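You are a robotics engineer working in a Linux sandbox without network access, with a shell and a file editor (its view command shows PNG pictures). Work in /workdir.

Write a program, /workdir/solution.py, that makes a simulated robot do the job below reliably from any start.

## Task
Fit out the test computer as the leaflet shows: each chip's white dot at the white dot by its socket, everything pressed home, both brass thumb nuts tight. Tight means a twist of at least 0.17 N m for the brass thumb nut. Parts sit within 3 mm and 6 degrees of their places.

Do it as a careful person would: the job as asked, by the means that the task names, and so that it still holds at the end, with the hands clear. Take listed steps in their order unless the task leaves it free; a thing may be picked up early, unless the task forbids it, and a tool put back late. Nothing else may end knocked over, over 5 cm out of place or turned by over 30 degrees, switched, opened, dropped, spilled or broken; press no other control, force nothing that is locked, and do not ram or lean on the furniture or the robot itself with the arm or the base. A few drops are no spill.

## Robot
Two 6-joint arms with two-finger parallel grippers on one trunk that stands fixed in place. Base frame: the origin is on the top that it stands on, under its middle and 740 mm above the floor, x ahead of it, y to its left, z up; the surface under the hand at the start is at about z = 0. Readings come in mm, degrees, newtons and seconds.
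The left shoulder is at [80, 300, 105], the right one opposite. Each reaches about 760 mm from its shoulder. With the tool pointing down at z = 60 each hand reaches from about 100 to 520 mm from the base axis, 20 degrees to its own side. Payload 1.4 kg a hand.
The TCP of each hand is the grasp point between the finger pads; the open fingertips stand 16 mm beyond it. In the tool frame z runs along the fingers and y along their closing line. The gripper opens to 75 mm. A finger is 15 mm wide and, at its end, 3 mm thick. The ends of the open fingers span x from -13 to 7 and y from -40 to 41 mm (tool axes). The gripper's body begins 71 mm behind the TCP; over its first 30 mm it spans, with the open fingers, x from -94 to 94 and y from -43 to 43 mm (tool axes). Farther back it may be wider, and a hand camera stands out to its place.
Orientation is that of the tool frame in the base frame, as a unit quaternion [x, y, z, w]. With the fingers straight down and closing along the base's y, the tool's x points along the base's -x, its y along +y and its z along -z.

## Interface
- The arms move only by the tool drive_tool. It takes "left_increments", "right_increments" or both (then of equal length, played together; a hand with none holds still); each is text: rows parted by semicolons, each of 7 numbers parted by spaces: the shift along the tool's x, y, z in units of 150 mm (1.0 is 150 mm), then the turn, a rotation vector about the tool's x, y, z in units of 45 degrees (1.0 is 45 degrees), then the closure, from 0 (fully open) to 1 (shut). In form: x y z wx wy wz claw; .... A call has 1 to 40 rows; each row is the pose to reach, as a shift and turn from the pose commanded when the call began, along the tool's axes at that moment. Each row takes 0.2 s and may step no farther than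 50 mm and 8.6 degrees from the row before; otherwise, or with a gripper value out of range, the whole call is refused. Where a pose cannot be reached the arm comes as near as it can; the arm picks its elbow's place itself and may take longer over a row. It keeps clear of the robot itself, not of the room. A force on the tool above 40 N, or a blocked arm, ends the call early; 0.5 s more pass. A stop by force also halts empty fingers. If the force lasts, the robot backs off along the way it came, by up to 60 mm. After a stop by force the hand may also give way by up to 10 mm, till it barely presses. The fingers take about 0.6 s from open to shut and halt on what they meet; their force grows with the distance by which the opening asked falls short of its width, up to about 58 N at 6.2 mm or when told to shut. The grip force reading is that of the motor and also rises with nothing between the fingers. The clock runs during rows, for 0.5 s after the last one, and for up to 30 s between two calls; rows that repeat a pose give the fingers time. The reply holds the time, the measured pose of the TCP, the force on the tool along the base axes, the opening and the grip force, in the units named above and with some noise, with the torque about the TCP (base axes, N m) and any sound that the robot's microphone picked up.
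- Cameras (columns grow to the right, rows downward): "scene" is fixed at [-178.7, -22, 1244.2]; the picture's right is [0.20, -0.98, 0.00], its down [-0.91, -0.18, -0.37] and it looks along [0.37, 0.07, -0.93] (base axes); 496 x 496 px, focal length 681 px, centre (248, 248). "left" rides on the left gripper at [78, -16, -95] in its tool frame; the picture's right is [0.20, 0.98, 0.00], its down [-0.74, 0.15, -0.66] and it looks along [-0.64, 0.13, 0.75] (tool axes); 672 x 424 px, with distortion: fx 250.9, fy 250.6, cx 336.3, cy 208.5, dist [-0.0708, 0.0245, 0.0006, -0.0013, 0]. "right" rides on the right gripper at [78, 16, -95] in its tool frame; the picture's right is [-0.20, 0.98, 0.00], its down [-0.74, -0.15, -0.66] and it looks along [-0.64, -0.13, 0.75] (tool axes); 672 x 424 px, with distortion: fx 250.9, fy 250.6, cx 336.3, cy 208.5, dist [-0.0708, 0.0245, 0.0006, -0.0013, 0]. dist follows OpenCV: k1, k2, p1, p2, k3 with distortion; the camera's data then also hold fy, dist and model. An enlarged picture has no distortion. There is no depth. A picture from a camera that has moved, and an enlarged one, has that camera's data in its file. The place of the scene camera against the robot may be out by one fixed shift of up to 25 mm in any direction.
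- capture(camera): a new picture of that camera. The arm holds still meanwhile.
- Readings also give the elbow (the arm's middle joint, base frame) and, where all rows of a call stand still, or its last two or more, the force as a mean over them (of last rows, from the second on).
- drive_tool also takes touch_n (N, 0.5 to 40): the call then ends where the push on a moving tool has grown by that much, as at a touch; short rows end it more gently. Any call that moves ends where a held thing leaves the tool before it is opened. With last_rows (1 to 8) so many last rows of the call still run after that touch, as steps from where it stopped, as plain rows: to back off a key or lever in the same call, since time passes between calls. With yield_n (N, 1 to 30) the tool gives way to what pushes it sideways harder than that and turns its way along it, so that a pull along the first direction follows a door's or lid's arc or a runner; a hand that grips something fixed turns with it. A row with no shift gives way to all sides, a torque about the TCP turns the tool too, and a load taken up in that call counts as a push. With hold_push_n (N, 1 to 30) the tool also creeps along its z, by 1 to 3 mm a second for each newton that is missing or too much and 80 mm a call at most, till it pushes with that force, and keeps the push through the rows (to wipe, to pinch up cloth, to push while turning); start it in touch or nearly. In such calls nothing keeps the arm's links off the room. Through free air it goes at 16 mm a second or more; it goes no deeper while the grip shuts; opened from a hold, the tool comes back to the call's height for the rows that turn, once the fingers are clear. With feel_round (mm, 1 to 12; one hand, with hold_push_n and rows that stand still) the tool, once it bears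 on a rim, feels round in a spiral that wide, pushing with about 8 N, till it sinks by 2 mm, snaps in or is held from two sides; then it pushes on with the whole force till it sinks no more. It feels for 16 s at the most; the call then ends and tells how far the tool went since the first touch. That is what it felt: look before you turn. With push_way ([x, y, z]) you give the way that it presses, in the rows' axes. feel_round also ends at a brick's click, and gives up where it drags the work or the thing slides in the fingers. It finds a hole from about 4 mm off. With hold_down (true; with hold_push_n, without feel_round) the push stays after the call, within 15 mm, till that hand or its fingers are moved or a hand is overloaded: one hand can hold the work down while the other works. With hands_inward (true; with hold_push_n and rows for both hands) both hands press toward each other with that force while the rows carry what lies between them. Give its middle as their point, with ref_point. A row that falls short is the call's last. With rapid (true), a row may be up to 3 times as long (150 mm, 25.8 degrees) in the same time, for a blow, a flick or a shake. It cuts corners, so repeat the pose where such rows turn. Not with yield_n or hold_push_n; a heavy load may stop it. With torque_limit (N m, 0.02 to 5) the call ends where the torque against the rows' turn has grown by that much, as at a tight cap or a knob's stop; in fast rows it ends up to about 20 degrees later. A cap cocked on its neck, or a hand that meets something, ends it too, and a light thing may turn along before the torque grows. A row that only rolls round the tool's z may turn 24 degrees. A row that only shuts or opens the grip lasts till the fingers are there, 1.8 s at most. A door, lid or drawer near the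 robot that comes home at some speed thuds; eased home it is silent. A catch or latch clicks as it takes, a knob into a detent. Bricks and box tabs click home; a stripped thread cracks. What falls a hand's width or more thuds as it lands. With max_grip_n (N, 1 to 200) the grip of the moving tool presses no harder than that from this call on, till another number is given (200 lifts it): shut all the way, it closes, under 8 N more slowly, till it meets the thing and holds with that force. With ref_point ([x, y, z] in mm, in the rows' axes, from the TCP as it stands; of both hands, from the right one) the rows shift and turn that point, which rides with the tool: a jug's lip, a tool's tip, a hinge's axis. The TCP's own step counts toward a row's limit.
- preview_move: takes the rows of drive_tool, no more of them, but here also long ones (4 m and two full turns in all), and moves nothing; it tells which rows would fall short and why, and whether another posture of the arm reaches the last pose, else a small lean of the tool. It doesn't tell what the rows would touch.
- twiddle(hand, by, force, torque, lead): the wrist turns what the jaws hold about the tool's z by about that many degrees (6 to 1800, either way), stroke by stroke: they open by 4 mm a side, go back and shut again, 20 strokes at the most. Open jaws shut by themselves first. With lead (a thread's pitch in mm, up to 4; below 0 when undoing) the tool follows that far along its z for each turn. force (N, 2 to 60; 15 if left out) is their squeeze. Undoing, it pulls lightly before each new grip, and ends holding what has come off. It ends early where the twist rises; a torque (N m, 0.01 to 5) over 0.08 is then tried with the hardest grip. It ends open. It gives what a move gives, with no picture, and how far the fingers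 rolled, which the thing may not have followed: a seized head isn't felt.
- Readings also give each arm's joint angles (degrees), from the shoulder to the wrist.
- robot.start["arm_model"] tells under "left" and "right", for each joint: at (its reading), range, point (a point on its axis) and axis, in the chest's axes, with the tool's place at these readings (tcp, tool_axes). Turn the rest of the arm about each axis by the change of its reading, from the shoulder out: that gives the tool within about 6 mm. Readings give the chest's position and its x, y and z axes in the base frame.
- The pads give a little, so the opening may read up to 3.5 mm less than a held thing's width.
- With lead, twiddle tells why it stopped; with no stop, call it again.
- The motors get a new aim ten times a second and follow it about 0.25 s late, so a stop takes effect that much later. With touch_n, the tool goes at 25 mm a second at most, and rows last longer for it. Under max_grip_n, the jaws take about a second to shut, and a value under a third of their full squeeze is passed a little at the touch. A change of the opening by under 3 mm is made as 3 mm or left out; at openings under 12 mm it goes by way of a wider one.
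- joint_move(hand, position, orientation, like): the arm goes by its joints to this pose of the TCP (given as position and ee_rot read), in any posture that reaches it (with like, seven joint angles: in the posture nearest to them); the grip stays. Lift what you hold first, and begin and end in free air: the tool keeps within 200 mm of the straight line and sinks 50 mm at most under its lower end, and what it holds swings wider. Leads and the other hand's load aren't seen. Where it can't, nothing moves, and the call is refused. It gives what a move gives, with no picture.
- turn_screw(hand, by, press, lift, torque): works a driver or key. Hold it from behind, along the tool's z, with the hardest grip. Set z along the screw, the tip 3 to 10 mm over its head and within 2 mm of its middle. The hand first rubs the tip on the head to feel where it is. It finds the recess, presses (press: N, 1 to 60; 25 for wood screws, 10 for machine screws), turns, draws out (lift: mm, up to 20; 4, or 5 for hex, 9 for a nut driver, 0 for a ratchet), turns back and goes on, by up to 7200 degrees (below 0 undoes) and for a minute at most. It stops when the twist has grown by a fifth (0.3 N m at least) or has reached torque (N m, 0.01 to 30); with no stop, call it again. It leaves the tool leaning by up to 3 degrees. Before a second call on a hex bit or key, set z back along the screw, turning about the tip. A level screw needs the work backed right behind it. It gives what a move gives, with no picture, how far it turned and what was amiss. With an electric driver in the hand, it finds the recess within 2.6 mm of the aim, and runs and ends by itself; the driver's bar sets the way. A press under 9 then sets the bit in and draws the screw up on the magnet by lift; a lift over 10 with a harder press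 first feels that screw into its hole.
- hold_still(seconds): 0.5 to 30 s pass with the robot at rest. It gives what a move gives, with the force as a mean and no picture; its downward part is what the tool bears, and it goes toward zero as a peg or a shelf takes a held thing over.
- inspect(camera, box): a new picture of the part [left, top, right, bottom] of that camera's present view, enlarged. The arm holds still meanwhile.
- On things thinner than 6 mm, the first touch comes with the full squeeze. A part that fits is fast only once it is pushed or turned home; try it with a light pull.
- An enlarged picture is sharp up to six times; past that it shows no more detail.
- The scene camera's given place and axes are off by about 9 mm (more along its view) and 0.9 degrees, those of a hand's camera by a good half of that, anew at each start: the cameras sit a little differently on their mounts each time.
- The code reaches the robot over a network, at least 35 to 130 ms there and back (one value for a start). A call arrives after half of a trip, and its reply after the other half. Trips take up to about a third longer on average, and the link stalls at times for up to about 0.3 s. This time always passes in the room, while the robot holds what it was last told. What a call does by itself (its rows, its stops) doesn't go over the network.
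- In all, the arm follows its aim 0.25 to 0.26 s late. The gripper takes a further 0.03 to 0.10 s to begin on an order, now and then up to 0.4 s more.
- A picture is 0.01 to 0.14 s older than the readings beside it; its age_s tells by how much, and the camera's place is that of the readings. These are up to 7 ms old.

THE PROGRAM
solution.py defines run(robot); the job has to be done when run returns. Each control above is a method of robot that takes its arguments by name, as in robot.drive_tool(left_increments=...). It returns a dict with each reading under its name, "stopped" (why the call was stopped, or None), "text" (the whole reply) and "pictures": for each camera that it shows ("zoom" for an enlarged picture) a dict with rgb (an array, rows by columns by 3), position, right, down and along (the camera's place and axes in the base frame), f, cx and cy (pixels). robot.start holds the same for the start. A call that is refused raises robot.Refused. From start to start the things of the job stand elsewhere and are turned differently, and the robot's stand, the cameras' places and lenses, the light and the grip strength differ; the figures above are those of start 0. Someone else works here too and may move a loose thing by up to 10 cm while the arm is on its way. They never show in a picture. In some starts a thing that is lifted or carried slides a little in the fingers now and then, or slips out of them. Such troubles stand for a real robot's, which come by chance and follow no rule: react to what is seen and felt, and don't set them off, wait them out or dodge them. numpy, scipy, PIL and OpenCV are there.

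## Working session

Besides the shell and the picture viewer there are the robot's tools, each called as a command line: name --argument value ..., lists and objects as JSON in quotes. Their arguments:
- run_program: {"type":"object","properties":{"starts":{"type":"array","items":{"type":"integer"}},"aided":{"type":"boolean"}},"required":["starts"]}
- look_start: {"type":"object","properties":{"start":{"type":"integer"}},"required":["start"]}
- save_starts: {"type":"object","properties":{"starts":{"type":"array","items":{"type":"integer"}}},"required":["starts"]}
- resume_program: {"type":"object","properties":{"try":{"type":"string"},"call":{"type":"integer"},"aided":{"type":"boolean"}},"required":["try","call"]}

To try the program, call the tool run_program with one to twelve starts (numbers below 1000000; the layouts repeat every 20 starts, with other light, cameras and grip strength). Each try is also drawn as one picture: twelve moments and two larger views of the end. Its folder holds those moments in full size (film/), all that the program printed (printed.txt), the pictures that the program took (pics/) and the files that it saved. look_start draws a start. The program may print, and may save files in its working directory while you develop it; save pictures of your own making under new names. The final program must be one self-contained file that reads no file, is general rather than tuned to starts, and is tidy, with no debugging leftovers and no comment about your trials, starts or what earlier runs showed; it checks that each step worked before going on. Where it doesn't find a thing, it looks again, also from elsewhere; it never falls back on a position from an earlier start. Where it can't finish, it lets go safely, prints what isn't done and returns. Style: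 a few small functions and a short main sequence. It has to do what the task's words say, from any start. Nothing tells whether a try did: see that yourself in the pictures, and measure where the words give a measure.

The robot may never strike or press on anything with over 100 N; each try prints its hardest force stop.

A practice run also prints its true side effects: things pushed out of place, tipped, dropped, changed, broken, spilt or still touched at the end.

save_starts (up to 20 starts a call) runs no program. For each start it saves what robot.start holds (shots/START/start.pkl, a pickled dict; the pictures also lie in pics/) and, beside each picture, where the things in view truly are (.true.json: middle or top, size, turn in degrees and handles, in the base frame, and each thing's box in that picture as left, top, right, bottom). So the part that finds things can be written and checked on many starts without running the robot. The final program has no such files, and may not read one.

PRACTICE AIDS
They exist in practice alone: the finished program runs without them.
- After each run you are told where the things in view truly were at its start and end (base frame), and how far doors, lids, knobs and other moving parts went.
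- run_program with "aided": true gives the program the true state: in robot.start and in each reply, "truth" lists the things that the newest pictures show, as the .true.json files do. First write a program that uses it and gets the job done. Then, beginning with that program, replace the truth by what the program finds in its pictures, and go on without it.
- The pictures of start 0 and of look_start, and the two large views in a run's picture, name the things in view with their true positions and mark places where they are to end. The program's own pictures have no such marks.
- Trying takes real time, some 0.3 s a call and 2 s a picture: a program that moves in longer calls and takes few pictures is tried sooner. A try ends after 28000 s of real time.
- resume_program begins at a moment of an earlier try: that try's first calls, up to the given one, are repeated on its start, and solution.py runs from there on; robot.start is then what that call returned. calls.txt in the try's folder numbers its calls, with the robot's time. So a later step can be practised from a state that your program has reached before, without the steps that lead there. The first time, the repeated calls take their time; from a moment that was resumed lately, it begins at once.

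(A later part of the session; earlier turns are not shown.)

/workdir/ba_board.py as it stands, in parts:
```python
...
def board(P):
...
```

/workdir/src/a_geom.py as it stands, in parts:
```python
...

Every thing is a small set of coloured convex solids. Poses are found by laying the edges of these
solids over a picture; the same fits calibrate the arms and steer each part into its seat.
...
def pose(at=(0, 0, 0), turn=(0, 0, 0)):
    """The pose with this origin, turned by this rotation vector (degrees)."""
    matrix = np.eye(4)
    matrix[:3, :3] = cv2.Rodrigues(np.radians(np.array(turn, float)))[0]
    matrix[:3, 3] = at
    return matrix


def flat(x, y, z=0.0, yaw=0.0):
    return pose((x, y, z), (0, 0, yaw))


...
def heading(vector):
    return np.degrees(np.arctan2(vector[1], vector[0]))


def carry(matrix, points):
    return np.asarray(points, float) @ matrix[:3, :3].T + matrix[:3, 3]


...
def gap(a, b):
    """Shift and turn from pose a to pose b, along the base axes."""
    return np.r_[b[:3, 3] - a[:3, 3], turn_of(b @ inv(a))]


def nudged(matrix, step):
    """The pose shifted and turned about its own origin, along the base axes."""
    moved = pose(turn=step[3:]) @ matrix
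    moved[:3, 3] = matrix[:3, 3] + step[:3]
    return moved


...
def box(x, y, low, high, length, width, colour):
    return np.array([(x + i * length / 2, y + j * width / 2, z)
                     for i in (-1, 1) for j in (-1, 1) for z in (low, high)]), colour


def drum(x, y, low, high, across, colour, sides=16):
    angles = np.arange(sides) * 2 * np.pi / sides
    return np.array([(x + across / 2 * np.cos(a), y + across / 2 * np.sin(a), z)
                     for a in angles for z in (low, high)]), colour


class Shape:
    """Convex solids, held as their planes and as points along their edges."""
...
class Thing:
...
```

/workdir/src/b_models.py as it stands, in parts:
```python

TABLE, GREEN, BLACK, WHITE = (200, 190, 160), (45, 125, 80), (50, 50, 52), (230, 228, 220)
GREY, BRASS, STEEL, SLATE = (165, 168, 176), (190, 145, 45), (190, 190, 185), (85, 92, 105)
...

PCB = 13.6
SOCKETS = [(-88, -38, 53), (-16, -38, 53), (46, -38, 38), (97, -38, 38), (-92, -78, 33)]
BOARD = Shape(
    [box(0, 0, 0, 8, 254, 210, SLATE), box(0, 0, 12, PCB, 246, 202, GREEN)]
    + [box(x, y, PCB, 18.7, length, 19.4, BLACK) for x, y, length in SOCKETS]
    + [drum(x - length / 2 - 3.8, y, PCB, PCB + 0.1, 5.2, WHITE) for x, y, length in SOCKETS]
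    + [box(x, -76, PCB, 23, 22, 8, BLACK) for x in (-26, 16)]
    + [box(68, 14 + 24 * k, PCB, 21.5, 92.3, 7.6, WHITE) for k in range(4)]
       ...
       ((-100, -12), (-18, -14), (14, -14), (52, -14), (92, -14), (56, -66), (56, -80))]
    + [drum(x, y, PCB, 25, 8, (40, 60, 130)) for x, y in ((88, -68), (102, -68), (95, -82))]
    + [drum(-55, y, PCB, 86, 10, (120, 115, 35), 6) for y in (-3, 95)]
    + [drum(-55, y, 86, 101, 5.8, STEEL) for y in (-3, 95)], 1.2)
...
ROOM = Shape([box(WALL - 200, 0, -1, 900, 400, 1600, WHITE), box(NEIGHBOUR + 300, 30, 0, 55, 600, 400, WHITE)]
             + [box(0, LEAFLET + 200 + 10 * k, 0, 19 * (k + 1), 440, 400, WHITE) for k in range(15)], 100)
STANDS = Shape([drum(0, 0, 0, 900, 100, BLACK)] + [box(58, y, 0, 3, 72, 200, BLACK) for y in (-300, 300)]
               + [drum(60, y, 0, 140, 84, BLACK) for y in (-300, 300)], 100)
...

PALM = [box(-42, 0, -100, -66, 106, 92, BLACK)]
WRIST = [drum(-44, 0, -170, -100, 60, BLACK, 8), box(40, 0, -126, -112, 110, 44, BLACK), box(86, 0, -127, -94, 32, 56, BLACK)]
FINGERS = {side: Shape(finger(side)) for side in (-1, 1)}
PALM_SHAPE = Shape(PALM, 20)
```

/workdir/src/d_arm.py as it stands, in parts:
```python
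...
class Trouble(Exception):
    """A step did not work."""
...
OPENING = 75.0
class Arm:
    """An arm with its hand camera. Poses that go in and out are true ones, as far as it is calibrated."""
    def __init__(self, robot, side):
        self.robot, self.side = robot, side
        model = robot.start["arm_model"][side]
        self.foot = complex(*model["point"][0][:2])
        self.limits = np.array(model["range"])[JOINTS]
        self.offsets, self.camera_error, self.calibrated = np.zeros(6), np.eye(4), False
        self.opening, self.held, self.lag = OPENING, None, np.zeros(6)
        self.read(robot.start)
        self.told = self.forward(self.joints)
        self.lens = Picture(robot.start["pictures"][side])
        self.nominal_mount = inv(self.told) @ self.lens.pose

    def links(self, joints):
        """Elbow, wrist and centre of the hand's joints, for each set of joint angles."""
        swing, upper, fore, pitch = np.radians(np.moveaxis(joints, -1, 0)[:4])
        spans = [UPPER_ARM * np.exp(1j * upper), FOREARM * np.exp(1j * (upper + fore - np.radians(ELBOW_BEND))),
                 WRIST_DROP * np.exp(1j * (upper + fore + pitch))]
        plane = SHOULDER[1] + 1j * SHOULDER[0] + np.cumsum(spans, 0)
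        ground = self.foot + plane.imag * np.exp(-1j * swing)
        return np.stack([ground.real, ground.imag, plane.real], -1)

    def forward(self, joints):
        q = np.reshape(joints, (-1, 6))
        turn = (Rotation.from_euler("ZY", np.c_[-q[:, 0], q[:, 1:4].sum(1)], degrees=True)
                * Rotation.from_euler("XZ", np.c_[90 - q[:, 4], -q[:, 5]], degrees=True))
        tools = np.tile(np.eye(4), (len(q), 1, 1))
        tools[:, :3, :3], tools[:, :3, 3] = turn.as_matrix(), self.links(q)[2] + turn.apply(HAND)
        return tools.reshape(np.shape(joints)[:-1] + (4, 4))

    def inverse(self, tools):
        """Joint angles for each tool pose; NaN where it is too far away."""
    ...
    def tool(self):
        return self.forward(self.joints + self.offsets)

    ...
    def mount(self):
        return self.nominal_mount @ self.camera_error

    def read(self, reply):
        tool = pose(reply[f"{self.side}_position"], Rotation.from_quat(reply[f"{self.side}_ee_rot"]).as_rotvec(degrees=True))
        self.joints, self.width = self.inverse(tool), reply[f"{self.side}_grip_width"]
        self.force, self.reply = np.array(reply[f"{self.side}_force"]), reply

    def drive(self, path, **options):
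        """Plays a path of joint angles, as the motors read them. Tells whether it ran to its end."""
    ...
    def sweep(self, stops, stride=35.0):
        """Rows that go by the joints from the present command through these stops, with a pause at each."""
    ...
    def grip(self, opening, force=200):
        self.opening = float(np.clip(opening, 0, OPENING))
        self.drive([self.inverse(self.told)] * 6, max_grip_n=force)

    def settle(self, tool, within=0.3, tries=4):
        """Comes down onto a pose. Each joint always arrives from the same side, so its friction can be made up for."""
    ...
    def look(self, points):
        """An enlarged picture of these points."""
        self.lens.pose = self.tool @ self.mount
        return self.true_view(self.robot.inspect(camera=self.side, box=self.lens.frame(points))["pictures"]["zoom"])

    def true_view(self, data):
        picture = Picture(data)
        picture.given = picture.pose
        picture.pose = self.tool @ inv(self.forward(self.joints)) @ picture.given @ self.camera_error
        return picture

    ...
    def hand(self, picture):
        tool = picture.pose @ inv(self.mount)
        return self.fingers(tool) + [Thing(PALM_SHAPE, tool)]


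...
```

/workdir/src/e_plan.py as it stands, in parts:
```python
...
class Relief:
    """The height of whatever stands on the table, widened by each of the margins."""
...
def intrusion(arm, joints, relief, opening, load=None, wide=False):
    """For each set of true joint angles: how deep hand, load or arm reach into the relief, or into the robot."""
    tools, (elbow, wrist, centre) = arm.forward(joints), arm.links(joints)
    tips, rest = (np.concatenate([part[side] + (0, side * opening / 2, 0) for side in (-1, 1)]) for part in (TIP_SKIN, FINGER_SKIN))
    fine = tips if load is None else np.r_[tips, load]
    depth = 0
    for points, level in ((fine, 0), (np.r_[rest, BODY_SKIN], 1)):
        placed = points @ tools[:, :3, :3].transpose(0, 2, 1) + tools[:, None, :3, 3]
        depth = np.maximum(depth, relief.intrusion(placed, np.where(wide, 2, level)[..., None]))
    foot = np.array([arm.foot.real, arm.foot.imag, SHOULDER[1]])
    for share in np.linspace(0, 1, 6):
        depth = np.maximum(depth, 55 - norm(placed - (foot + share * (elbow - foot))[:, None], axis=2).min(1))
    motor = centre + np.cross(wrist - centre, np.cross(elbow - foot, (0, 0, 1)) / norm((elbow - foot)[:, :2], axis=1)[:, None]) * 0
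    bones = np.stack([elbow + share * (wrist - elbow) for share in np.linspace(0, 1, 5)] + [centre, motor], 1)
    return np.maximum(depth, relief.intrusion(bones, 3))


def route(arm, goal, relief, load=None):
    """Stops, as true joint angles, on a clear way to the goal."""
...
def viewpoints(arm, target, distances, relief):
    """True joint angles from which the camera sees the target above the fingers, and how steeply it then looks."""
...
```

```bash
cd /workdir; cat > src/c_vision.py <<'E'


# ---------------------------------------------------------------- seeing

DARK = 20.0


class Picture:
    """A picture without distortion, with the pose of its camera (x right, y down, z along the view)."""

    def __init__(self, data, tint=1.0):
        self.rgb, self.f = data["rgb"], data["f"]
        self.centre = np.array([data["cx"], data["cy"]]) - 0.5
        self.size = np.array(self.rgb.shape[1::-1])
        self.pose = pose(data["position"])
        self.pose[:3, :3] = Rotation.from_matrix(np.array([data["right"], data["down"], data["along"]]).T).as_matrix()
        self.given = self.pose
        self.log = np.log(cv2.GaussianBlur((self.rgb / tint).astype(np.float32), (0, 0), 0.8) + DARK)

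    def pixels(self, points):
        local = carry(inv(self.pose), points)
        return self.f * local[..., :2] / np.maximum(local[..., 2:], 1) + self.centre

    def rays(self, pixels):
        return np.c_[(pixels - self.centre) / self.f, np.ones(len(pixels))] @ self.pose[:3, :3].T

    def holds(self, pixels, margin=3):
        return np.all((pixels > margin) & (pixels < self.size - margin), axis=-1)

    def sample(self, pixels):
        return cv2.remap(self.log, pixels.astype(np.float32), None, cv2.INTER_LINEAR, borderMode=cv2.BORDER_REPLICATE)

    def frame(self, points):
        """A box of the picture's own proportions round these points, which shows up to 4.5 pixels a millimetre."""
        pixels = np.clip(self.pixels(points), 0, self.size)
        least = max(self.f / norm(np.mean(points, 0) - self.pose[:3, 3]) / 4.5, 1 / 6)
        span = self.size * min(max(*(np.ptp(pixels, axis=0) + 16) / self.size, least), 1)
        corner = np.clip((pixels.min(0) + pixels.max(0) - span) / 2, 0, self.size - span)
        return [int(value) for value in (*corner, *(corner + span))]


def cast(picture, pixels, things):
    """Depth, expected colour and shine, and number of the thing that shows at each pixel (-1 for the table)."""
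    rays, eye = picture.rays(pixels), picture.pose[:3, 3]
    depth, paint, seen = np.full(len(rays), 1e4), np.tile(np.array(TABLE, float), (len(rays), 1)), np.full(len(rays), -1)
    for number, thing in enumerate(things):
        shape, local, origin = thing.shape, rays @ thing.pose[:3, :3], carry(inv(thing.pose), eye)
        middles, radii = shape.bounds.mean(1) - origin, norm(np.ptp(shape.bounds, axis=1), axis=1) / 2
        near = (middles @ local.T) ** 2 >= np.outer((middles ** 2).sum(1) - radii ** 2, (local ** 2).sum(1))
        for index in np.flatnonzero(near.any(1)):
            rows, planes = np.flatnonzero(near[index]), shape.planes[index]
            slope = local[rows] @ planes[:, :3].T + 1e-12
            reach = -(planes[:, :3] @ origin + planes[:, 3]) / slope
            enter = np.where(slope < 0, reach, -np.inf)
            first, face = enter.max(1), enter.argmax(1)
            hit = (first > 0) & (first < np.where(slope > 0, reach, np.inf).min(1)) & (first < depth[rows])
            depth[rows[hit]], seen[rows[hit]], paint[rows[hit]] = first[hit], number, shape.paints[index]
            paint[rows[hit], :3] *= 0.55 + 0.45 * np.clip(planes[face[hit], :3] @ thing.pose[2, :3], 0, 1)[:, None]
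    return depth, paint, seen


@dataclass
class Edges:
    """Edge points that ought to show: place, direction, the log colours on their two sides, and whether they shine."""
    points: np.ndarray
    tangents: np.ndarray
    before: np.ndarray
    after: np.ndarray
    shiny: np.ndarray
    source: np.ndarray


def across(picture, points, tangents):
    pixels = picture.pixels(points)
    along = picture.pixels(points + 0.1 * tangents) - pixels
    return pixels, along[:, ::-1] * [1, -1] / (norm(along, axis=1, keepdims=True) + 1e-9)


def visible_edges(picture, things, others, most=500):
    points, tangents, source = [], [], []
    for number, thing in enumerate(things):
        shape, eye = thing.shape, carry(inv(thing.pose), picture.pose[:3, 3])
        placed = carry(thing.pose, shape.points)
        rows = np.flatnonzero(((shape.faces @ np.r_[eye, 1]).max(1) > 0) & picture.holds(picture.pixels(placed), 6))
        points.append(placed[rows])
        tangents.append(shape.tangents[rows] @ thing.pose[:3, :3].T)
        source.append(np.c_[np.full(len(rows), number), rows])
    keep = slice(None, None, sum(map(len, points)) // (3 * most) + 1)
    points, tangents, source = (np.concatenate(part)[keep] for part in (points, tangents, source))
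    pixels, normals = across(picture, points, tangents)
    depth, paint, _ = cast(picture, np.concatenate([pixels + k * normals for k in (-2.5, -0.3, 0.3, 2.5)]), things + others)
    depth, colour, shiny = depth.reshape(4, -1), np.log(paint[:, :3] + DARK).reshape(4, -1, 3), paint[:, 3].reshape(4, -1).any(0)
    own = carry(inv(picture.pose), points)[:, 2]
    clean = (norm(colour[0] - colour[1], axis=1) < 0.25) & (norm(colour[2] - colour[3], axis=1) < 0.25)
    stands_out = norm(colour[2] - colour[1], axis=1) > np.where(shiny, 0.1, 0.4)
    shown = (depth[1:3].min(0) > own * (1 - 2 / picture.f) - 0.3) & clean & stands_out
    return Edges(points[shown], tangents[shown], colour[1, shown], colour[2, shown], shiny[shown], source[shown])


def hue(log_colour):
    return log_colour - log_colour.mean(-1, keepdims=True)


def edge_evidence(picture, edges, points, tangents, reach):
    """For each edge point: how well each step across it, out to reach pixels, looks like that edge."""
    pixels, normals = across(picture, points, tangents)
    strip = picture.sample(pixels[:, None] + normals[:, None] * np.arange(-reach - 3, reach + 4)[:, None])
    step = (edges.after - edges.before).astype(np.float32)
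    size, plain, hues = norm(step, axis=1, keepdims=True), np.exp(strip), hue(strip)
    slope, jump = (np.where(edges.shiny[:, None], norm(change, axis=2), np.einsum("nsc,nc->ns", change, step / size))
                   for change in (plain[:, 3:-1] - plain[:, 1:-3], strip[:, 5:-1] - strip[:, 1:-5]))
    wrong = (((hues[:, :-6] - hue(edges.before)[:, None]) ** 2).sum(2) + ((hues[:, 6:] - hue(edges.after)[:, None]) ** 2).sum(2))
    left, middle, right = slope[:, :-2], slope[:, 1:-1], slope[:, 2:]
    peak = (middle > left) & (middle >= right) & (middle > 0)
    offset = np.arange(-reach, reach + 1) + (left - right) / np.minimum(2 * (left - 2 * middle + right), -1e-6)
    strength = np.clip(jump / np.clip(0.5 * size, 0.25, 0.5), 0, 1) ** 2 * np.exp(-wrong / 0.3) * peak
    return pixels, normals, np.where(peak, offset, 0), strength


def best_shift(picture, edges, reach):
    """The shift in the picture, within reach pixels, at which the most edges are met."""
    _, normals, _, strength = edge_evidence(picture, edges, edges.points, edges.tangents, int(1.5 * reach) + 2)
    strength = cv2.dilate(strength.astype(np.float32), np.ones((1, 3 + 2 * (reach // 12)), np.uint8))
    steps = np.linspace(-reach, reach, min(2 * reach + 1, 25))
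    shifts = np.array(list(itertools.product(steps, steps)))
    columns = np.rint(normals @ shifts.T).astype(int) + strength.shape[1] // 2
    votes = np.take_along_axis(strength, columns, 1).mean(0) * (1 - 0.1 * norm(shifts, axis=1) / reach)
    return shifts[votes.argmax()]


@dataclass
class Fit:
    """A motion, the share of the edges that are then met, their number, and the motion's inverse covariance."""
    motion: np.ndarray
    score: float = 0.0
    count: int = 0
    weight: np.ndarray = None


def refine(picture, things, others, doubt, frame, step):
    """One descent of fit, from this step on."""
    prior, reach = np.diag(1 / doubt ** 2), 40
    for stage, span in enumerate((40, 12, 16, 10, 7, 5, 4, 3, 3, 2, 2)):
        if stage and span > reach:
            continue
        motion = frame @ pose(step[:3], step[3:]) @ inv(frame)
        if stage in (0, 1, 7):
            edges, base = visible_edges(picture, [Thing(t.shape, motion @ t.pose) for t in things], others), inv(motion)
            if len(edges.points) < 12:
                return Fit(np.eye(4))
        points, tangents = carry(motion @ base, edges.points), edges.tangents @ (motion @ base)[:3, :3].T
        normals, local = across(picture, points, tangents)[1], carry(inv(picture.pose), points)
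        pull = np.c_[normals, -(normals * local[:, :2]).sum(1) / local[:, 2]] * picture.f / local[:, 2:]
        pull = pull @ picture.pose[:3, :3].T @ frame[:3, :3]
        slopes = np.c_[pull, np.radians(np.cross(carry(inv(frame), points) - step[:3], pull))]
        if stage == 0:
            reach = int(np.clip(2.5 * np.percentile(norm(slopes * doubt, axis=1), 80), 4, 40))
        if stage < 2:
            span = min(span, reach)
            offset, strength = normals @ best_shift(picture, edges, span), np.ones(len(points))
        else:
            _, _, offset, strength = edge_evidence(picture, edges, points, tangents, span)
            choice = (strength * np.exp(-0.5 * (offset / (0.7 * span)) ** 2)).argmax(1)[:, None]
            offset, strength = (np.take_along_axis(a, choice, 1)[:, 0] for a in (offset, strength))
        change = np.zeros(6)
        for _ in range(4):
            miss = offset - slopes @ change
            trust = strength / (1 + (miss / (0.3 * span)) ** 2) ** (1 if span > 3 else 2) * min(1, 60 / len(miss)) / (0.25 * span) ** 2
            weight = slopes.T @ (slopes * trust[:, None])
            change = np.linalg.solve(weight + prior, slopes.T @ (offset * trust) - prior @ step)
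        step = step + change
    score = np.mean((strength > 0.2) & (abs(miss) < 1.4)) - 0.002 * step @ prior @ step
    return Fit(frame @ pose(step[:3], step[3:]) @ inv(frame), score, len(miss), weight)


def fit(picture, things, others, doubt, frame=None, tries=1, enough=0.75):
    """The motion that lays things, as one body, over the picture; others may hide them or show behind them.

    doubt holds how far they may be off, in mm and degrees along the axes of frame (the first one's pose).
    """
    frame, doubt, best = things[0].pose if frame is None else frame, np.array(doubt, float), Fit(np.eye(4))
    for kick in np.random.default_rng(0).normal(size=(tries, 6)) * (np.arange(tries) > 0)[:, None]:
        best = max(best, refine(picture, things, others, doubt, frame, kick * doubt), key=lambda found: found.score)
        if best.score > enough:
            break
    return best


def likeness(log_colours, paint):
    """From 0 to 1: how well these colours can be that paint, in light or shade."""
    difference = log_colours - np.log(np.array(paint[:3], np.float32) + DARK)
    return np.exp(-0.5 * ((hue(difference) ** 2).sum(-1) / 0.25 ** 2 + (difference.mean(-1) / 0.7) ** 2))


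def spot(picture, patches, height, middle, span, step, yaws, count):
    """Likely places of a flat thing, best first. Its patches are (x, length, width, paint); it lies within span of middle."""
    grid = np.arange(-span, span, step)
    x, y = np.meshgrid(middle[0] + grid, middle[1] + grid)
    pixels = picture.pixels(np.stack([x, y, np.full_like(x, height)], -1))
    colours, shown = picture.sample(pixels), picture.holds(pixels, 1)
    likes = [(likeness(colours, paint) * shown).astype(np.float32) for *_, paint in patches]
    size = int(max(abs(at) + length / 2 + width for at, length, width, _ in patches) / step) + 2
    offsets = step * np.add.outer(1j * np.arange(-size, size + 1), np.arange(-size, size + 1))
    scores = np.zeros((len(yaws),) + x.shape, np.float32)
    for score, yaw in zip(scores, yaws):
        local = offsets * np.exp(-1j * np.radians(yaw))
        for like, (at, length, width, _) in zip(likes, patches):
            outside = np.maximum(abs(local.real - at) - length / 2, abs(local.imag) - width / 2)
            core, rim = outside <= 0, (outside > 0) & (outside < max(0.25 * width, 2))
            score += cv2.filter2D(like, -1, (core / core.sum() - 0.7 * rim / rim.sum()).astype(np.float32)) / len(patches)
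    best, places = scores.max(0), []
    for _ in range(count):
        peak = np.unravel_index(best.argmax(), best.shape)
        places.append((best[peak], flat(x[peak], y[peak], 0, yaws[scores[:, peak[0], peak[1]].argmax()])))
        best[np.hypot(x - x[peak], y - y[peak]) < 0.7 * patches[0][2]] = -1
    return places
E
python3 - <<'E'
import re
s=open('/workdir/src/a_geom.py').read()
s=s.replace('colour','paint').replace('painted convex','coloured convex').replace('self.paints = np.array([paint for _, paint in solids], float)','self.paints = np.array([paint for _, paint in solids], float)')
open('/workdir/src/a_geom.py','w').write(s)
s=open('/workdir/src/b_models.py').read()
a=s.index('TABLE, GREEN'); b=s.index('PCB = 13.6')
s=s[:a]+'''# A paint is red, green, blue and shine. Shiny faces may look light or dark; vague ones give no edges.
TABLE, GREEN, BLACK, WHITE = (200, 190, 160, 0), (45, 125, 80, 0), (50, 50, 52, 0), (230, 228, 220, 0)
GREY, SLATE, MAUVE, PLUM = (165, 168, 176, 0), (85, 92, 105, 0), (115, 105, 120, 0), (125, 58, 110, 0)
RED, YELLOW, BLUE, VIOLET = (180, 50, 45, 0), (205, 165, 45, 0), (50, 80, 160, 0), (145, 60, 165, 0)
BRASS, STEEL, VAGUE = (170, 125, 40, 1), (170, 170, 168, 1), (np.nan, np.nan, np.nan, 0)

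'''+s[b:]
s=s.replace('(40, 60, 130))','BLUE)').replace('(120, 115, 35), 6)','(120, 115, 35, 1), 6)').replace('PALM = [box(-42, 0, -100, -66, 106, 92, BLACK)]','PALM = [box(-42, 0, -100, -66, 106, 92, VAGUE)]').replace('PALM_SHAPE = Shape(PALM, 20)','PALM_SHAPE = Shape([box(-42, 0, -100, -57, 112, 140, VAGUE)], 20)')
open('/workdir/src/b_models.py','w').write(s)
s=open('/workdir/src/d_arm.py').read()
s=s.replace('''"""Elbow, wrist and centre of the hand's joints, for each set of joint angles."""''','''"""Elbow, wrist, centre of the hand's joints and the motor beside it, for each set of joint angles."""''')
s=s.replace('''WRIST_DROP * np.exp(1j * (upper + fore + pitch))]''','''WRIST_DROP * np.exp(1j * (upper + fore + pitch)), -45j * np.exp(1j * (upper + fore + pitch))]''')
s=s.replace('''        picture = Picture(data)
        picture.given = picture.pose
''','''        picture = Picture(data, self.tint)
''').replace("self.opening, self.held, self.lag = OPENING, None, np.zeros(6)","self.opening, self.held, self.lag, self.tint = OPENING, None, np.zeros(6), 1.0")
open('/workdir/src/d_arm.py','w').write(s)
s=open('/workdir/src/e_plan.py').read()
s=s.replace("(elbow, wrist, centre) =","(elbow, wrist, centre, motor) =")
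s=re.sub(r"    motor = centre.*\n","",s)
open('/workdir/src/e_plan.py','w').write(s)
E
cat > src/f_cell.py <<'E'


# ---------------------------------------------------------------- the cell

def corners_of(thing, margin=0.0):
    low, high = thing.shape.bounds[:, 0].min(0) - margin, thing.shape.bounds[:, 1].max(0) + margin
    return carry(thing.pose, list(itertools.product(*zip(low, high))))


def table_tint(picture, board):
    """The colour cast of a picture, from the table round the board."""
    around = [(u, v, 0) for u in range(-380, 381, 20) for v in range(-300, 191, 20) if abs(u) > 135 or abs(v) > 115]
    pixels = picture.pixels(carry(board, around))
    colours = picture.sample(pixels[None])[0][picture.holds(pixels)]
    like = likeness(colours, TABLE)
    tint = np.median(np.exp(colours[like >= np.median(like)]) - DARK, axis=0) / TABLE[:3]
    return tint / tint.mean()


def find_board(picture, others, middle, span, doubt):
    """The board's pose as this picture has it, and the score of that."""
    best = 0.0, None
    for _, place in spot(picture, [(0, 246, 202, GREEN)], PCB, middle, span, 4, np.arange(-120, -59, 5), 3):
        found = fit(picture, [Thing(BOARD, place)], others, doubt, tries=10, enough=0.65)
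        best = max(best, (found.score, found.motion @ place), key=lambda pair: pair[0])
        if best[0] > 0.6:
            break
    return best


class Cell:
    """The two arms and all that is known of the things on the table."""

    def __init__(self, robot):
        self.robot, self.arms = robot, [Arm(robot, side) for side in ("left", "right")]
        self.board, self.holders, self.parts, self.sightings = Thing(BOARD, None), [], [], []
        self.scene = Picture(robot.start["pictures"]["scene"])

    def things(self, *without):
        return [thing for thing in [self.board, *self.holders, *self.parts] if thing.pose is not None and thing not in without]

    def relief(self, arm, *without):
        """What this arm has to keep clear of."""
        other = self.arms[arm is self.arms[0]]
        bones = [*other.links(other.joints), carry(other.tool, (-40, 0, -60)), carry(other.tool, (60, 0, -100)), other.tool[:3, 3]]
        bulk = Shape([(np.concatenate([drum(x, y, 0, z + 50, 130, BLACK)[0] for x, y, z in bones]), BLACK)], 100)
        fixed = [Thing(ROOM, self.board.pose), Thing(STANDS, np.eye(4)), Thing(bulk, np.eye(4))]
        return Relief(self.things(arm.held, *without) + fixed + self.unseen())

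    def unseen(self):
        """Room for things that have not been found yet."""
        return [] if self.holders else [Thing(CLUTTER, self.board.pose)]

    def travel(self, arm, joints):
        load = None if arm.held is None else carry(arm.held.in_hand, arm.held.kind.skin)
        stops = route(arm, joints, self.relief(arm), load)
        if not arm.drive(arm.sweep([stop - arm.offsets for stop in stops])):
            raise Trouble("the arm was stopped on its way")

    def calibrate(self, arm):
        """Looks at the board and the fingers in many postures, and solves for joint offsets and camera mount."""
        targets = carry(self.board.pose, [(u, v, PCB) for u, v in ((0, 0), (-60, -30), (60, -30), (40, 40))])
        relief = self.relief(arm)
        views = [viewpoints(arm, target, (190, 250, 330), relief)[0] for target in targets]
        choices, taken, seen = np.concatenate(views), [], 0
        cameras = arm.forward(choices) @ arm.mount
        merit = cameras[:, 2, 3] - 2 * norm(np.cross(cameras[:, :3, 3] - targets[0], cameras[:, :3, :3] @ (0, -0.3, 0.95)), axis=1)
        for attempt in range(16):
            taken.append(choices[merit.argmax()])
            merit = norm((choices[:, None] - taken) * (1.5, 1, 1, 1, 1.5, 0.5), axis=2).min(1)
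            self.travel(arm, taken[-1])
            if attempt < 4:
                arm.grip((OPENING, 45, 20, 60)[attempt])
            seen += self.sight_board(arm, seen)
            if attempt < 4 and seen:
                self.sight_fingers(arm)
            if seen >= 9:
                arm.calibrated = True
                return
        raise Trouble(f"the {arm.side} camera does not find the board")

    def sight_board(self, arm, seen):
        picture = arm.look(corners_of(self.board, 10 if seen else 150))
        others = arm.hand(picture) + self.things(self.board)
        if seen:
            doubt = (8, 8, 8, 2, 2, 2) if seen < 4 else (3, 3, 3, 0.8, 0.8, 0.8)
            place = self.board.pose
        else:
            doubt, (_, place) = (3, 3, 3, 1, 1, 1), find_board(picture, others, self.board.pose[:2, 3], 220, (8, 8, 8, 2.5, 2.5, 4))
            if place is None:
                return False
        found = fit(picture, [Thing(BOARD, place)], others, doubt, picture.pose, tries=12, enough=0.65)
        if found.score < 0.5 or found.count < 80:
            return False
        if not seen:
            arm.tint = table_tint(picture, found.motion @ place)
        self.add_sighting(arm, picture, found, place, (0.7, 0.7, 0.7, 0.2, 0.2, 0.2))
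        return True

    def sight_fingers(self, arm):
        picture = arm.look(carry(arm.tool, list(itertools.product((7,), (-50, 50), (20, -35)))))
        *fingers, palm = arm.hand(picture)
        found = fit(picture, fingers, [palm] + self.things(), (4, 4, 4, 0.4, 0.4, 0.4), picture.pose, tries=10)
        if found.score > 0.55:
            self.add_sighting(arm, picture, found, palm.pose, (0.1, 0.1, 0.3, 0.02, 0.02, 0.1), False)

    def add_sighting(self, arm, picture, found, place, noise, of_board=True):
        spread = inv(found.weight + 1e-3 * np.eye(6)) + np.diag(np.square(noise))
        seen = inv(picture.pose) @ found.motion @ place
        self.sightings.append((arm, arm.joints, picture.given, inv(seen), np.linalg.cholesky(inv(spread)).T, of_board))
        self.solve()

    def solve(self):
        """The joint offsets, camera mounts and board pose that suit all sightings best."""
        def misses(values):
            rows = [values[:24] / np.tile([2] * 6 + [4] * 3 + [0.5] * 3, 2)]
            for arm, own in zip(self.arms, values[:24].reshape(2, 12)):
                arm.offsets, arm.camera_error = own[:6], pose(own[6:9], own[9:])
            self.board.pose = flat(*values[24:26], 0, values[26])
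            for arm, joints, given, seen, weight, of_board in self.sightings:
                read, true = arm.forward(np.array([joints, joints + arm.offsets]))
                expected = inv(true @ inv(read) @ given @ arm.camera_error) @ self.board.pose if of_board else inv(arm.mount)
                rows.append(weight @ gap(np.eye(4), expected @ seen))
            return np.concatenate(rows)

        now = [np.r_[arm.offsets, gap(np.eye(4), arm.camera_error)] for arm in self.arms]
        start = np.r_[now[0], now[1], self.board.pose[:2, 3], heading(self.board.pose[:, 0])]
        misses(least_squares(misses, start, loss="soft_l1", f_scale=2, ftol=1e-4, max_nfev=12).x)
E
cat >> src/b_models.py <<'E'
CLUTTER = Shape([box(0, -60, 0, 28, 800, 520, GREY), box(255, 30, 0, 78, 210, 260, GREY)], 100)
E
cat > core.py <<'E'
import glob,os,sys
exec(compile(''.join(open(f).read() for f in sorted(glob.glob('/workdir/src/[a-z]_*.py'))),'/workdir/all.py','exec'))
import pickle,json,time
np.set_printoptions(precision=2,suppress=True,linewidth=200)
def loadpic(f):
    p=json.load(open(f[:-4]+'.json')); p['rgb']=cv2.imread(f)[...,::-1].copy(); return mkpic(p)
def mkpic(p):
    p=dict(p)
    if 'dist' in p:
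        K=np.array([[p['f'],0,p['cx']-.5],[0,p['fy'],p['cy']-.5],[0,0,1]]);K2=K.copy();K2[1,1]=p['f']
        p['rgb']=cv2.undistort(p['rgb'],K,np.array(p['dist']),None,K2)
    return Picture(p)
def overlay(pic,things,others=[],s=1,crop=False,im=None):
    if im is None: im=cv2.resize(pic.rgb[...,::-1],None,fx=s,fy=s,interpolation=cv2.INTER_CUBIC)
    e=visible_edges(pic,things,others,1500)
    if len(e.points):
        px,n,off,st=edge_evidence(pic,e,e.points,e.tangents,1)
        for (u,v),g in zip(px,st.max(1)):
            u,v=int((u+.5)*s),int((v+.5)*s); im[v:v+1+(s>1),u:u+1+(s>1)]=(0,255,255) if g>0.2 else (0,0,255)
        if crop:
            a=np.maximum((px.min(0)-25)*s,0).astype(int);b=((px.max(0)+25)*s).astype(int); im=im[a[1]:b[1],a[0]:b[0]]
    return im
def sheet(ims,cols,f='/workdir/v/a.png',size=None):
    if size: ims=[cv2.resize(i,None,fx=min(size[0]/i.shape[1],size[1]/i.shape[0]),fy=min(size[0]/i.shape[1],size[1]/i.shape[0]),interpolation=cv2.INTER_AREA) for i in ims]
    H=max(i.shape[0] for i in ims);W=max(i.shape[1] for i in ims)
    M=np.zeros((-(-len(ims)//cols)*H,cols*W,3),np.uint8)
    for k,i in enumerate(ims):
        r,c=divmod(k,cols); M[r*H:r*H+i.shape[0],c*W:c*W+i.shape[1]]=i
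    cv2.imwrite(f,M)
def label(im,t):
    im=np.ascontiguousarray(im); cv2.putText(im,t,(3,14),0,0.5,(0,0,0),3); cv2.putText(im,t,(3,14),0,0.5,(255,255,255),1); return im
def out(*a): print(*a,file=open('log.txt','a'))
E
cat > t9.py <<'E'
from core import *
Bs=pickle.load(open('boards.pkl','rb'))
for i in range(20):
    t=time.time(); p=loadpic(f'shots/{i}/pics/000_scene.png'); sp=spot(p,[(0,246,202,GREEN)],PCB,(300,100),450,4,np.arange(-120,-59,5),1)[0]
    s,T=find_board(p,[],(300,100),450,(10,10,.3,.1,.1,4)); print(i,'%.2f'%sp[0],gap(Bs[i],sp[1])[[0,1,5]],'%.2f'%s,gap(Bs[i],T)[[0,1,5]],'%.1fs'%(time.time()-t),table_tint(p,T))
E
python3 t9.py
```

```text
0 0.44 [-0.49 -0.95  0.25] 0.85 [0.08 0.09 0.05] 0.2s [0.99 0.99 1.02]
1 0.25 [-3.67 -0.22  0.27] 0.35 [-0.04  0.27  0.11] 1.3s [0.94 0.99 1.07]
2 0.50 [-1.53  2.54 -0.29] 0.72 [ 0.14 -0.11  0.07] 0.2s [0.97 0.99 1.05]
3 0.29 [-1.34 -1.76 -0.58] 0.45 [ 0.13 -0.02 -0.12] 1.2s [0.92 1.   1.08]
4 0.45 [-3.32  0.5  -1.08] 0.72 [-0.17 -0.16  0.05] 0.2s [0.97 1.   1.03]
5 0.40 [-2.52  0.76  1.46] 0.74 [-0.12  0.44  0.35] 0.2s [1.   0.99 1.01]
6 0.43 [-0.66  1.9  -0.77] 0.76 [ 0.13 -0.43 -0.12] 0.2s [0.95 0.99 1.06]
7 0.48 [ 0.06 -0.38 -2.41] 0.83 [ 0.11  0.13 -0.04] 0.2s [0.96 0.98 1.06]
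8 0.46 [ 0.46  0.39 -0.44] 0.72 [-0.04  0.08 -0.01] 0.2s [0.99 0.99 1.01]
9 0.28 [-22.28  -3.95  -1.07] 0.53 [-1.1  -0.66 -0.36] 1.2s [0.96 1.   1.05]
10 0.25 [-0.51  6.54 -0.81] 0.59 [ 0.28 -0.13  0.21] 1.8s [1.01 0.99 0.99]
11 0.34 [-1.23 -7.58 -0.48] 0.60 [-0.17  0.39  0.18] 2.2s [0.96 0.98 1.06]
12 0.29 [ 2.24 -0.75  0.02] 0.61 [ 0.74  0.42 -0.43] 0.8s [1.04 0.97 0.99]
13 0.45 [-0.74  0.19 -0.19] 0.77 [ 0.4   0.08 -0.28] 0.2s [0.96 1.01 1.03]
14 0.22 [-0.11  2.62 -0.82] 0.42 [-1.1   0.16  0.27] 1.8s [1.02 1.   0.98]
15 0.22 [-2.37  1.84 -0.84] 0.41 [ 0.16 -0.61  0.17] 1.1s [0.95 0.99 1.05]
16 0.44 [-2.06 -1.98 -0.64] 0.67 [ 0.    0.2  -0.01] 0.2s [0.98 0.98 1.04]
17 0.30 [ 0.82 -4.52 -1.94] 0.53 [ 0.46 -0.08 -0.38] 1.7s [0.95 0.99 1.05]
18 0.21 [-0.68  0.63  0.21] 0.37 [ 0.28 -0.02 -0.05] 1.1s [0.94 0.98 1.07]
19 0.26 [-1.53  0.52 -0.17] 0.48 [ 0.1  -0.33 -0.03] 1.3s [1.   0.99 1.02]
```

```bash
cd /workdir; cat > dev.py <<'E'
"""development harness: wraps the robot, logs every fit"""
import core, io, traceback
from core import *
G=core.__dict__
def shape_names():
    N={}
    for k,v in G.items():
        if isinstance(v,(Shape,G.get('Kind',Shape))): N[id(v)]=(k,)
        if hasattr(v,'shape') and isinstance(v.shape,Shape): N[id(v.shape)]=(k,'shape')
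        if isinstance(v,dict):
            for kk,vv in v.items():
                if isinstance(vv,Shape): N[id(vv)]=(k,'[]',kk)
    return N
class Pk(pickle.Pickler):
    def __init__(s,f): super().__init__(f); s.N=shape_names()
    def persistent_id(s,o):
        if isinstance(o,Robot): return ('robot',)
        if type(o).__name__=='Picture' and not getattr(o,'_raw',0): return ('pic',getattr(o,'call',0),getattr(o,'cam','left'),o.pose,o.given,getattr(o,'tint',1.0))
        return s.N.get(id(o))
class Un(pickle.Unpickler):
    def __init__(s,f,run,robot=None): super().__init__(f); s.run=run; s.robot=robot; s.cache={}
    def persistent_load(s,p):
        if p[0]=='robot': return s.robot
        if p[0]=='pic': return LazyPic(s.run,*p[1:]) if s.robot is None else LazyPic(s.run,*p[1:]).get()
        v=G[p[0]]
        return v if len(p)==1 else v.shape if p[1]=='shape' else v[p[2]]
class LazyPic:
    def __init__(s,*a): s.a=a; s.call=a[1]
    def get(s):
        run,call,cam,P,given,tint=s.a; f=f'{run}/pics/{call:03d}_{cam}.png'
        if not os.path.exists(f): f=f'{run}/pics/000_left.png'
        d=json.load(open(f[:-4]+'.json')); d['rgb']=cv2.imread(f)[...,::-1].copy(); p=Picture(d,tint); p.pose,p.given=P,given; p.call,p.cam,p.tint=call,cam,tint; return p
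def dump(o,f):
    with open(f,'wb') as h: Pk(h).dump(o)
def undump(run,f,robot=None): return Un(open(f'{run}/{f}','rb'),run,robot).load()
class Robot:
    def __init__(s,r): s.r=r; s.start=r.start; s.Refused=r.Refused; s.n=0; s.t=0; s.real=0; s.truth=r.start.get('truth')
    def __getattr__(s,name):
        def call(**kw):
            t=time.time(); s.n+=1; o=getattr(s.r,name)(**kw); s.real+=time.time()-t; s.t=o.get('t',s.t); s.last=o
            for c,p in o.get('pictures',{}).items(): p['call'],p['cam']=s.n,c
            if o.get('truth'): s.truth=o['truth']
            if o.get('stopped') or 'out of reach' in o.get('text','') or (name in ('twiddle',) or 'feel_round' in kw) or 'ound' in o.get('text',''):
                log('  REPLY',name,{k:v for k,v in kw.items() if 'incr' not in k},'|',o.get('stopped'),'|',' / '.join(l for l in o['text'].split('\n') if not any(l.strip().startswith(w) for w in SKIP))[:420])
            return o
        return call
SKIP=('t:','left_','right_','chest','stopped')
ROBOT=[None]; FITS=[]
def log(*a): R=ROBOT[0]; out('%4d %6.0f'%(R.n,R.t) if R else '',*a)
G['log']=log
_init=Picture.__init__
def init(s,data,tint=1.0):
    _init(s,data,tint); s.call=data.get('call',0); s.cam=data.get('cam','scene' if data['rgb'].shape[1]==496 else 'left'); s.tint=tint
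Picture.__init__=init
_fit=fit
def name_of(t): return getattr(getattr(t,'kind',None),'name',None) or (shape_names().get(id(t.shape)) or ('?',))[0]
def fit(picture,things,others,doubt,frame=None,tries=1,enough=0.75):
    t=time.time(); f=_fit(picture,things,others,doubt,frame,tries,enough)
    if ROBOT[0]:
        cp=lambda L:[Thing(x.shape,x.pose.copy()) for x in L]
        FITS.append(dict(pic=picture,things=cp(things),others=cp(others),doubt=doubt,frame=frame,tries=tries,enough=enough,motion=f.motion,score=f.score,count=f.count,name=name_of(things[0]),by=sys._getframe(1).f_code.co_name))
        log('   fit#%d'%(len(FITS)-1),FITS[-1]['by'],FITS[-1]['name'],'%.2f n=%d'%(f.score,f.count),gap(things[0].pose,f.motion@things[0].pose).round(1),'%.1fs'%(time.time()-t))
        FITS[-1]['pic']=light(picture)
    return f
def light(p):
    q=Picture.__new__(Picture); q.__dict__={k:v for k,v in p.__dict__.items() if k not in('log','rgb')}; return q
G['fit']=fit
def harness(robot,body):
    R=ROBOT[0]=Robot(robot); t=time.time(); c=time.process_time()
    try: body(R)
    except Exception: s=traceback.format_exc(); log(s); print(s[-700:])
    finally:
        dump(FITS,'fits.pkl'); print('calls',R.n,'robot s %.0f real %.0f (in calls %.0f) cpu %.0f'%(R.t,time.time()-t,R.real,time.process_time()-c))
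def show(run,idx,cols=3,size=(560,354),crop=False,f='/workdir/v/a.png',refit=False):
    F=undump(run,'fits.pkl'); ims=[]
    for i in idx:
        d=F[i]; p=d['pic'].get(); m,s=d['motion'],d['score']
        if refit: r=_fit(p,d['things'],d['others'],d['doubt'],d['frame'],d['tries'],d['enough']); m,s=r.motion,r.score
        ims.append(label(overlay(p,[Thing(t.shape,m@t.pose) for t in d['things']],d['others'],2 if size[0]>680 or crop else 1,crop),f"#{i} c{p.call} {d['name']} {s:.2f}"))
    sheet(ims,cols,f,size)
def true_pose(t):
    c=np.array(t['centre']); return flat(c[0],c[1],t['foot_top_z'][0],t['yaw'])
E
cat > solution.py <<'E'
import sys; sys.path.insert(0,'/workdir')
from dev import *
def body(robot):
    cell=Cell(robot); cell.board.pose=find_board(cell.scene,[],(300,100),450,(10,10,.3,.1,.1,4))[1]
    for arm in cell.arms:
        cell.calibrate(arm); log(arm.side,arm.offsets,gap(np.eye(4),arm.camera_error),gap(np.eye(4),cell.board.pose),arm.tint)
        if arm.side=='left':
            T=cell.board.pose@flat(-30,-40,60,90)@pose(turn=(0,180,0)); cell.travel(arm,arm.inverse(T)); rng=np.random.default_rng(1)
            for k in range(14):
                Gk=nudged(T,rng.normal(size=6)*[1,1,1,.3,.3,.3]*(k%2)); arm.settle(Gk,tries=1); log('settle',gap(arm.tool,Gk),'lag',arm.lag)
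        cell.travel(arm,np.array([0,-20,110,60,90,0.]))
    dump(cell,'cell.pkl')
def run(robot): harness(robot,body)
E
```

```text
(no output)
```

run_program --starts '[6]'

```text
start 6: the program ran to its end; ended at 156 s after 69 calls; force stops 0; side effects: none; picture: runs/010_start6/film.png
truly, at the start (base frame, mm): card clamp bar middle [451.0, 63.0, 4.0], turned 2.0 degrees; processor chip middle [203.0, 226.0, 16.0], turned -93.0 degrees; video chip middle [295.0, 262.0, 16.0], turned 87.0 degrees; test rom chip middle [207.0, 300.0, 16.0], turned 87.0 degrees; test rom chip middle [251.0, 290.0, 16.0], turned -93.0 degrees; clock chip middle [248.0, 222.0, 18.0], turned -93.0 degrees; heat sink middle [459.0, 330.0, 6.0], turned 49.0 degrees; blade fuse middle [147.0, 27.0, 3.0], turned 143.0 degrees; blade fuse middle [151.0, 112.0, 3.0], turned 65.0 degrees; memory module middle [146.0, -208.0, 20.0], turned -89.0 degrees; memory module middle [174.0, -208.0, 20.0], turned -89.0 degrees; memory module middle [202.0, -208.0, 20.0], turned -89.0 degrees; memory module middle [230.0, -208.0, 20.0], turned -89.0 degrees; blue plug-in card middle [300.0, -207.0, 41.0], turned -89.0 degrees; yellow plug-in card middle [334.0, -207.0, 41.0], turned -89.0 degrees; red plug-in card middle [266.0, -207.0, 41.0], turned -89.0 degrees
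truly, at the end (base frame, mm): card clamp bar middle [451.0, 63.0, 4.0], turned 2.0 degrees; processor chip middle [203.0, 226.0, 16.0], turned -93.0 degrees; video chip middle [295.0, 262.0, 16.0], turned 87.0 degrees; test rom chip middle [207.0, 300.0, 16.0], turned 87.0 degrees; test rom chip middle [251.0, 290.0, 16.0], turned -93.0 degrees; clock chip middle [248.0, 222.0, 18.0], turned -93.0 degrees; heat sink middle [459.0, 330.0, 6.0], turned 49.0 degrees; blade fuse middle [147.0, 27.0, 3.0], turned 143.0 degrees; blade fuse middle [151.0, 112.0, 3.0], turned 65.0 degrees; memory module middle [146.0, -208.0, 20.0], turned -89.0 degrees; memory module middle [174.0, -208.0, 20.0], turned -89.0 degrees; memory module middle [202.0, -208.0, 20.0], turned -89.0 degrees; memory module middle [230.0, -208.0, 20.0], turned -89.0 degrees; blue plug-in card middle [300.0, -207.0, 41.0], turned -89.0 degrees; yellow plug-in card middle [334.0, -207.0, 41.0], turned -89.0 degrees; red plug-in card middle [266.0, -207.0, 41.0], turned -89.0 degrees
calls 69 robot s 156 real 64 (in calls 44) cpu 20
```

```bash
cd /workdir; cat runs/010_start6/log.txt; tail -3 runs/010_start6/calls.txt | cut -c1-200; ls runs/010_start6/pics | tail -4
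```

```text
   0      0    fit#0 find_board BOARD 0.76 n=430 [ 0.8 -2.3  0.  -0.  -0.   0.6] 0.1s
   3      5    fit#1 find_board BOARD 0.79 n=497 [-0.1 -1.7 -8.7  0.7 -0.8 -1.7] 0.1s
   3      5    fit#2 sight_board BOARD 0.86 n=484 [ 0.   0.1 -0.2  0.  -0.  -0. ] 0.1s
   4      5    fit#3 sight_fingers FINGERS 0.79 n=237 [-1.9  7.2 -1.   0.1 -0.5 -0.1] 0.1s
   7     17    fit#4 sight_board BOARD 0.81 n=608 [11.9 -2.4 15.9  2.6 -0.5 -0.9] 0.7s
   8     17    fit#5 sight_fingers FINGERS 0.63 n=211 [-0.1  0.  -1.4  0.1  0.  -0.1] 0.5s
  11     28    fit#6 sight_board BOARD 0.80 n=641 [-0.1 -2.3 -0.1 -0.8 -0.  -0.1] 0.2s
  12     28    fit#7 sight_fingers FINGERS 0.83 n=267 [-0.2 -0.   0.1  0.1 -0.1 -0.2] 0.0s
  15     36    fit#8 sight_board BOARD 0.82 n=564 [ 1.5  2.8 -1.8  0.3 -0.4  0.3] 0.1s
  16     36    fit#9 sight_fingers FINGERS 0.87 n=202 [-0.   0.1  0.2 -0.1  0.1 -0. ] 0.0s
  18     41    fit#10 sight_board BOARD 0.76 n=548 [-2.4  3.2 -2.8 -0.2  0.2 -0.2] 0.1s
  20     44    fit#11 sight_board BOARD 0.78 n=598 [ 0.5  0.  -0.   0.1 -0.   0.2] 0.1s
  22     48    fit#12 sight_board BOARD 0.82 n=684 [ 0.8  1.2 -1.3 -0.1  0.1  0.2] 0.1s
  24     50    fit#13 sight_board BOARD 0.87 n=845 [-1.9  2.4  1.   0.2  0.3 -0.3] 0.1s
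  26     55    fit#14 sight_board BOARD 0.82 n=626 [-1.3 -1.6 -1.1 -0.7  0.3  0.1] 0.1s
  26     55 left [-0.    0.55 -0.49 -0.92 -1.77  1.05] [-6.54 -5.14 -3.42  0.16  0.89 -0.15] [320.12  23.92   0.    -0.    -0.   -91.03] [0.98 0.99 1.03]
  28     62 settle [ 0.73 -0.85  1.46  0.06 -0.2  -0.02] lag [ 0.1   0.08 -0.48  0.3   0.18  0.08]
  29     64 settle [-0.48  0.64 -0.45 -0.08  0.15  0.02] lag [ 0.01 -0.02 -0.22  0.19  0.02  0.  ]
  30     66 settle [ 0.35 -0.55  0.39 -0.17 -0.08  0.09] lag [-0.01 -0.07 -0.26  0.11 -0.05  0.08]
  31     68 settle [ 0.08  0.5  -0.93 -0.14  0.3  -0.07] lag [-0.21  0.04 -0.14  0.   -0.36 -0.19]
  32     70 settle [ 0.34 -0.25  1.08 -0.06 -0.2  -0.14] lag [-0.16 -0.07 -0.27  0.06 -0.26 -0.28]
  33     72 settle [ 0.15 -0.77 -0.21  0.1  -0.11  0.05] lag [-0.02  0.06 -0.41  0.07 -0.12 -0.1 ]
  34     74 settle [-0.65  0.55 -0.23  0.06  0.03  0.09] lag [-0.01 -0.06 -0.19  0.03 -0.09  0.  ]
  35     76 settle [ 0.59  0.01  0.38 -0.03 -0.19 -0.18] lag [-0.01 -0.12 -0.23 -0.02  0.02 -0.17]
  36     78 settle [-0.55  0.55 -0.65  0.18  0.15  0.09] lag [-0.01 -0.06 -0.14  0.05  0.05 -0.08]
  37     80 settle [ 0.55 -0.42  0.39 -0.05 -0.11  0.11] lag [-0.01 -0.05 -0.26  0.05  0.09  0.03]
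  38     82 settle [ 0.47 -0.14  0.7  -0.28  0.14 -0.14] lag [-0.17 -0.04 -0.41  0.1  -0.21 -0.27]
  39     84 settle [-0.04 -0.4  -0.16  0.02  0.07  0.23] lag [-0.16  0.05 -0.49  0.16 -0.24 -0.03]
  40     86 settle [-0.38  0.05 -0.86  0.18 -0.08 -0.14] lag [-0.02  0.09 -0.36  0.05 -0.06 -0.03]
  41     88 settle [-0.13  0.31  0.75  0.01 -0.12 -0.15] lag [ 0.01 -0.07 -0.34  0.1   0.03 -0.15]
  45     97    fit#15 find_board BOARD 0.76 n=668 [ -4.1 -11.7  13.4   2.1  -0.2   1.9] 0.1s
  45     97    fit#16 sight_board BOARD 0.75 n=641 [-0.  -0.2  0.1  0.1  0.1  0. ] 0.1s
  46     97    fit#17 sight_fingers FINGERS 0.83 n=256 [-1.1  2.5  3.9 -0.   0.5  0.4] 0.0s
  49    107    fit#18 sight_board BOARD 0.91 n=796 [-0.9  2.   4.7  1.  -0.3 -0.4] 0.1s
  50    107    fit#19 sight_fingers FINGERS 0.78 n=233 [-0.2 -0.2  0.5 -0.1  0.   0.1] 0.0s
  53    115    fit#20 sight_board BOARD 0.85 n=642 [ 1.3 -3.6  0.4  0.1  1.3 -0.2] 0.2s
  54    115    fit#21 sight_fingers FINGERS 0.94 n=213 [-0.2  0.1  0.2 -0.  -0.1 -0.1] 0.0s
  57    123    fit#22 sight_board BOARD 0.89 n=607 [ 2.3 -4.1 -5.8 -0.7  0.  -0.3] 0.2s
  58    123    fit#23 sight_fingers FINGERS 0.93 n=275 [ 0.  -0.   0.1  0.  -0.   0.2] 0.1s
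  60    131    fit#24 sight_board BOARD 0.79 n=640 [-1.9  1.  -0.9  0.5  0.4  0.1] 0.1s
  62    139    fit#25 sight_board BOARD 0.80 n=703 [ 1.5  1.  -2.   0.6  0.1 -0. ] 0.1s
  64    143    fit#26 sight_board BOARD 0.75 n=553 [1.3 1.1 1.1 0.1 0.  0.2] 0.1s
  66    149    fit#27 sight_board BOARD 0.86 n=633 [ 1.  -0.4 -1.7  0.1  0.6 -0.4] 0.1s
  68    152    fit#28 sight_board BOARD 0.89 n=605 [-0.5  1.3  0.4  0.1  0.3 -0. ] 0.1s
  68    152 right [ 1.23  0.61  0.22  1.04 -2.06 -0.78] [-2.6   1.46  5.09 -0.49  0.35  0.41] [320.47  24.46   0.    -0.    -0.   -90.97] [0.97 0.99 1.04]
67 151.8 s drive_tool
68 151.8 s inspect
69 156.1 s drive_tool
086_zoom.json
086_zoom.png
088_zoom.json
088_zoom.png
```

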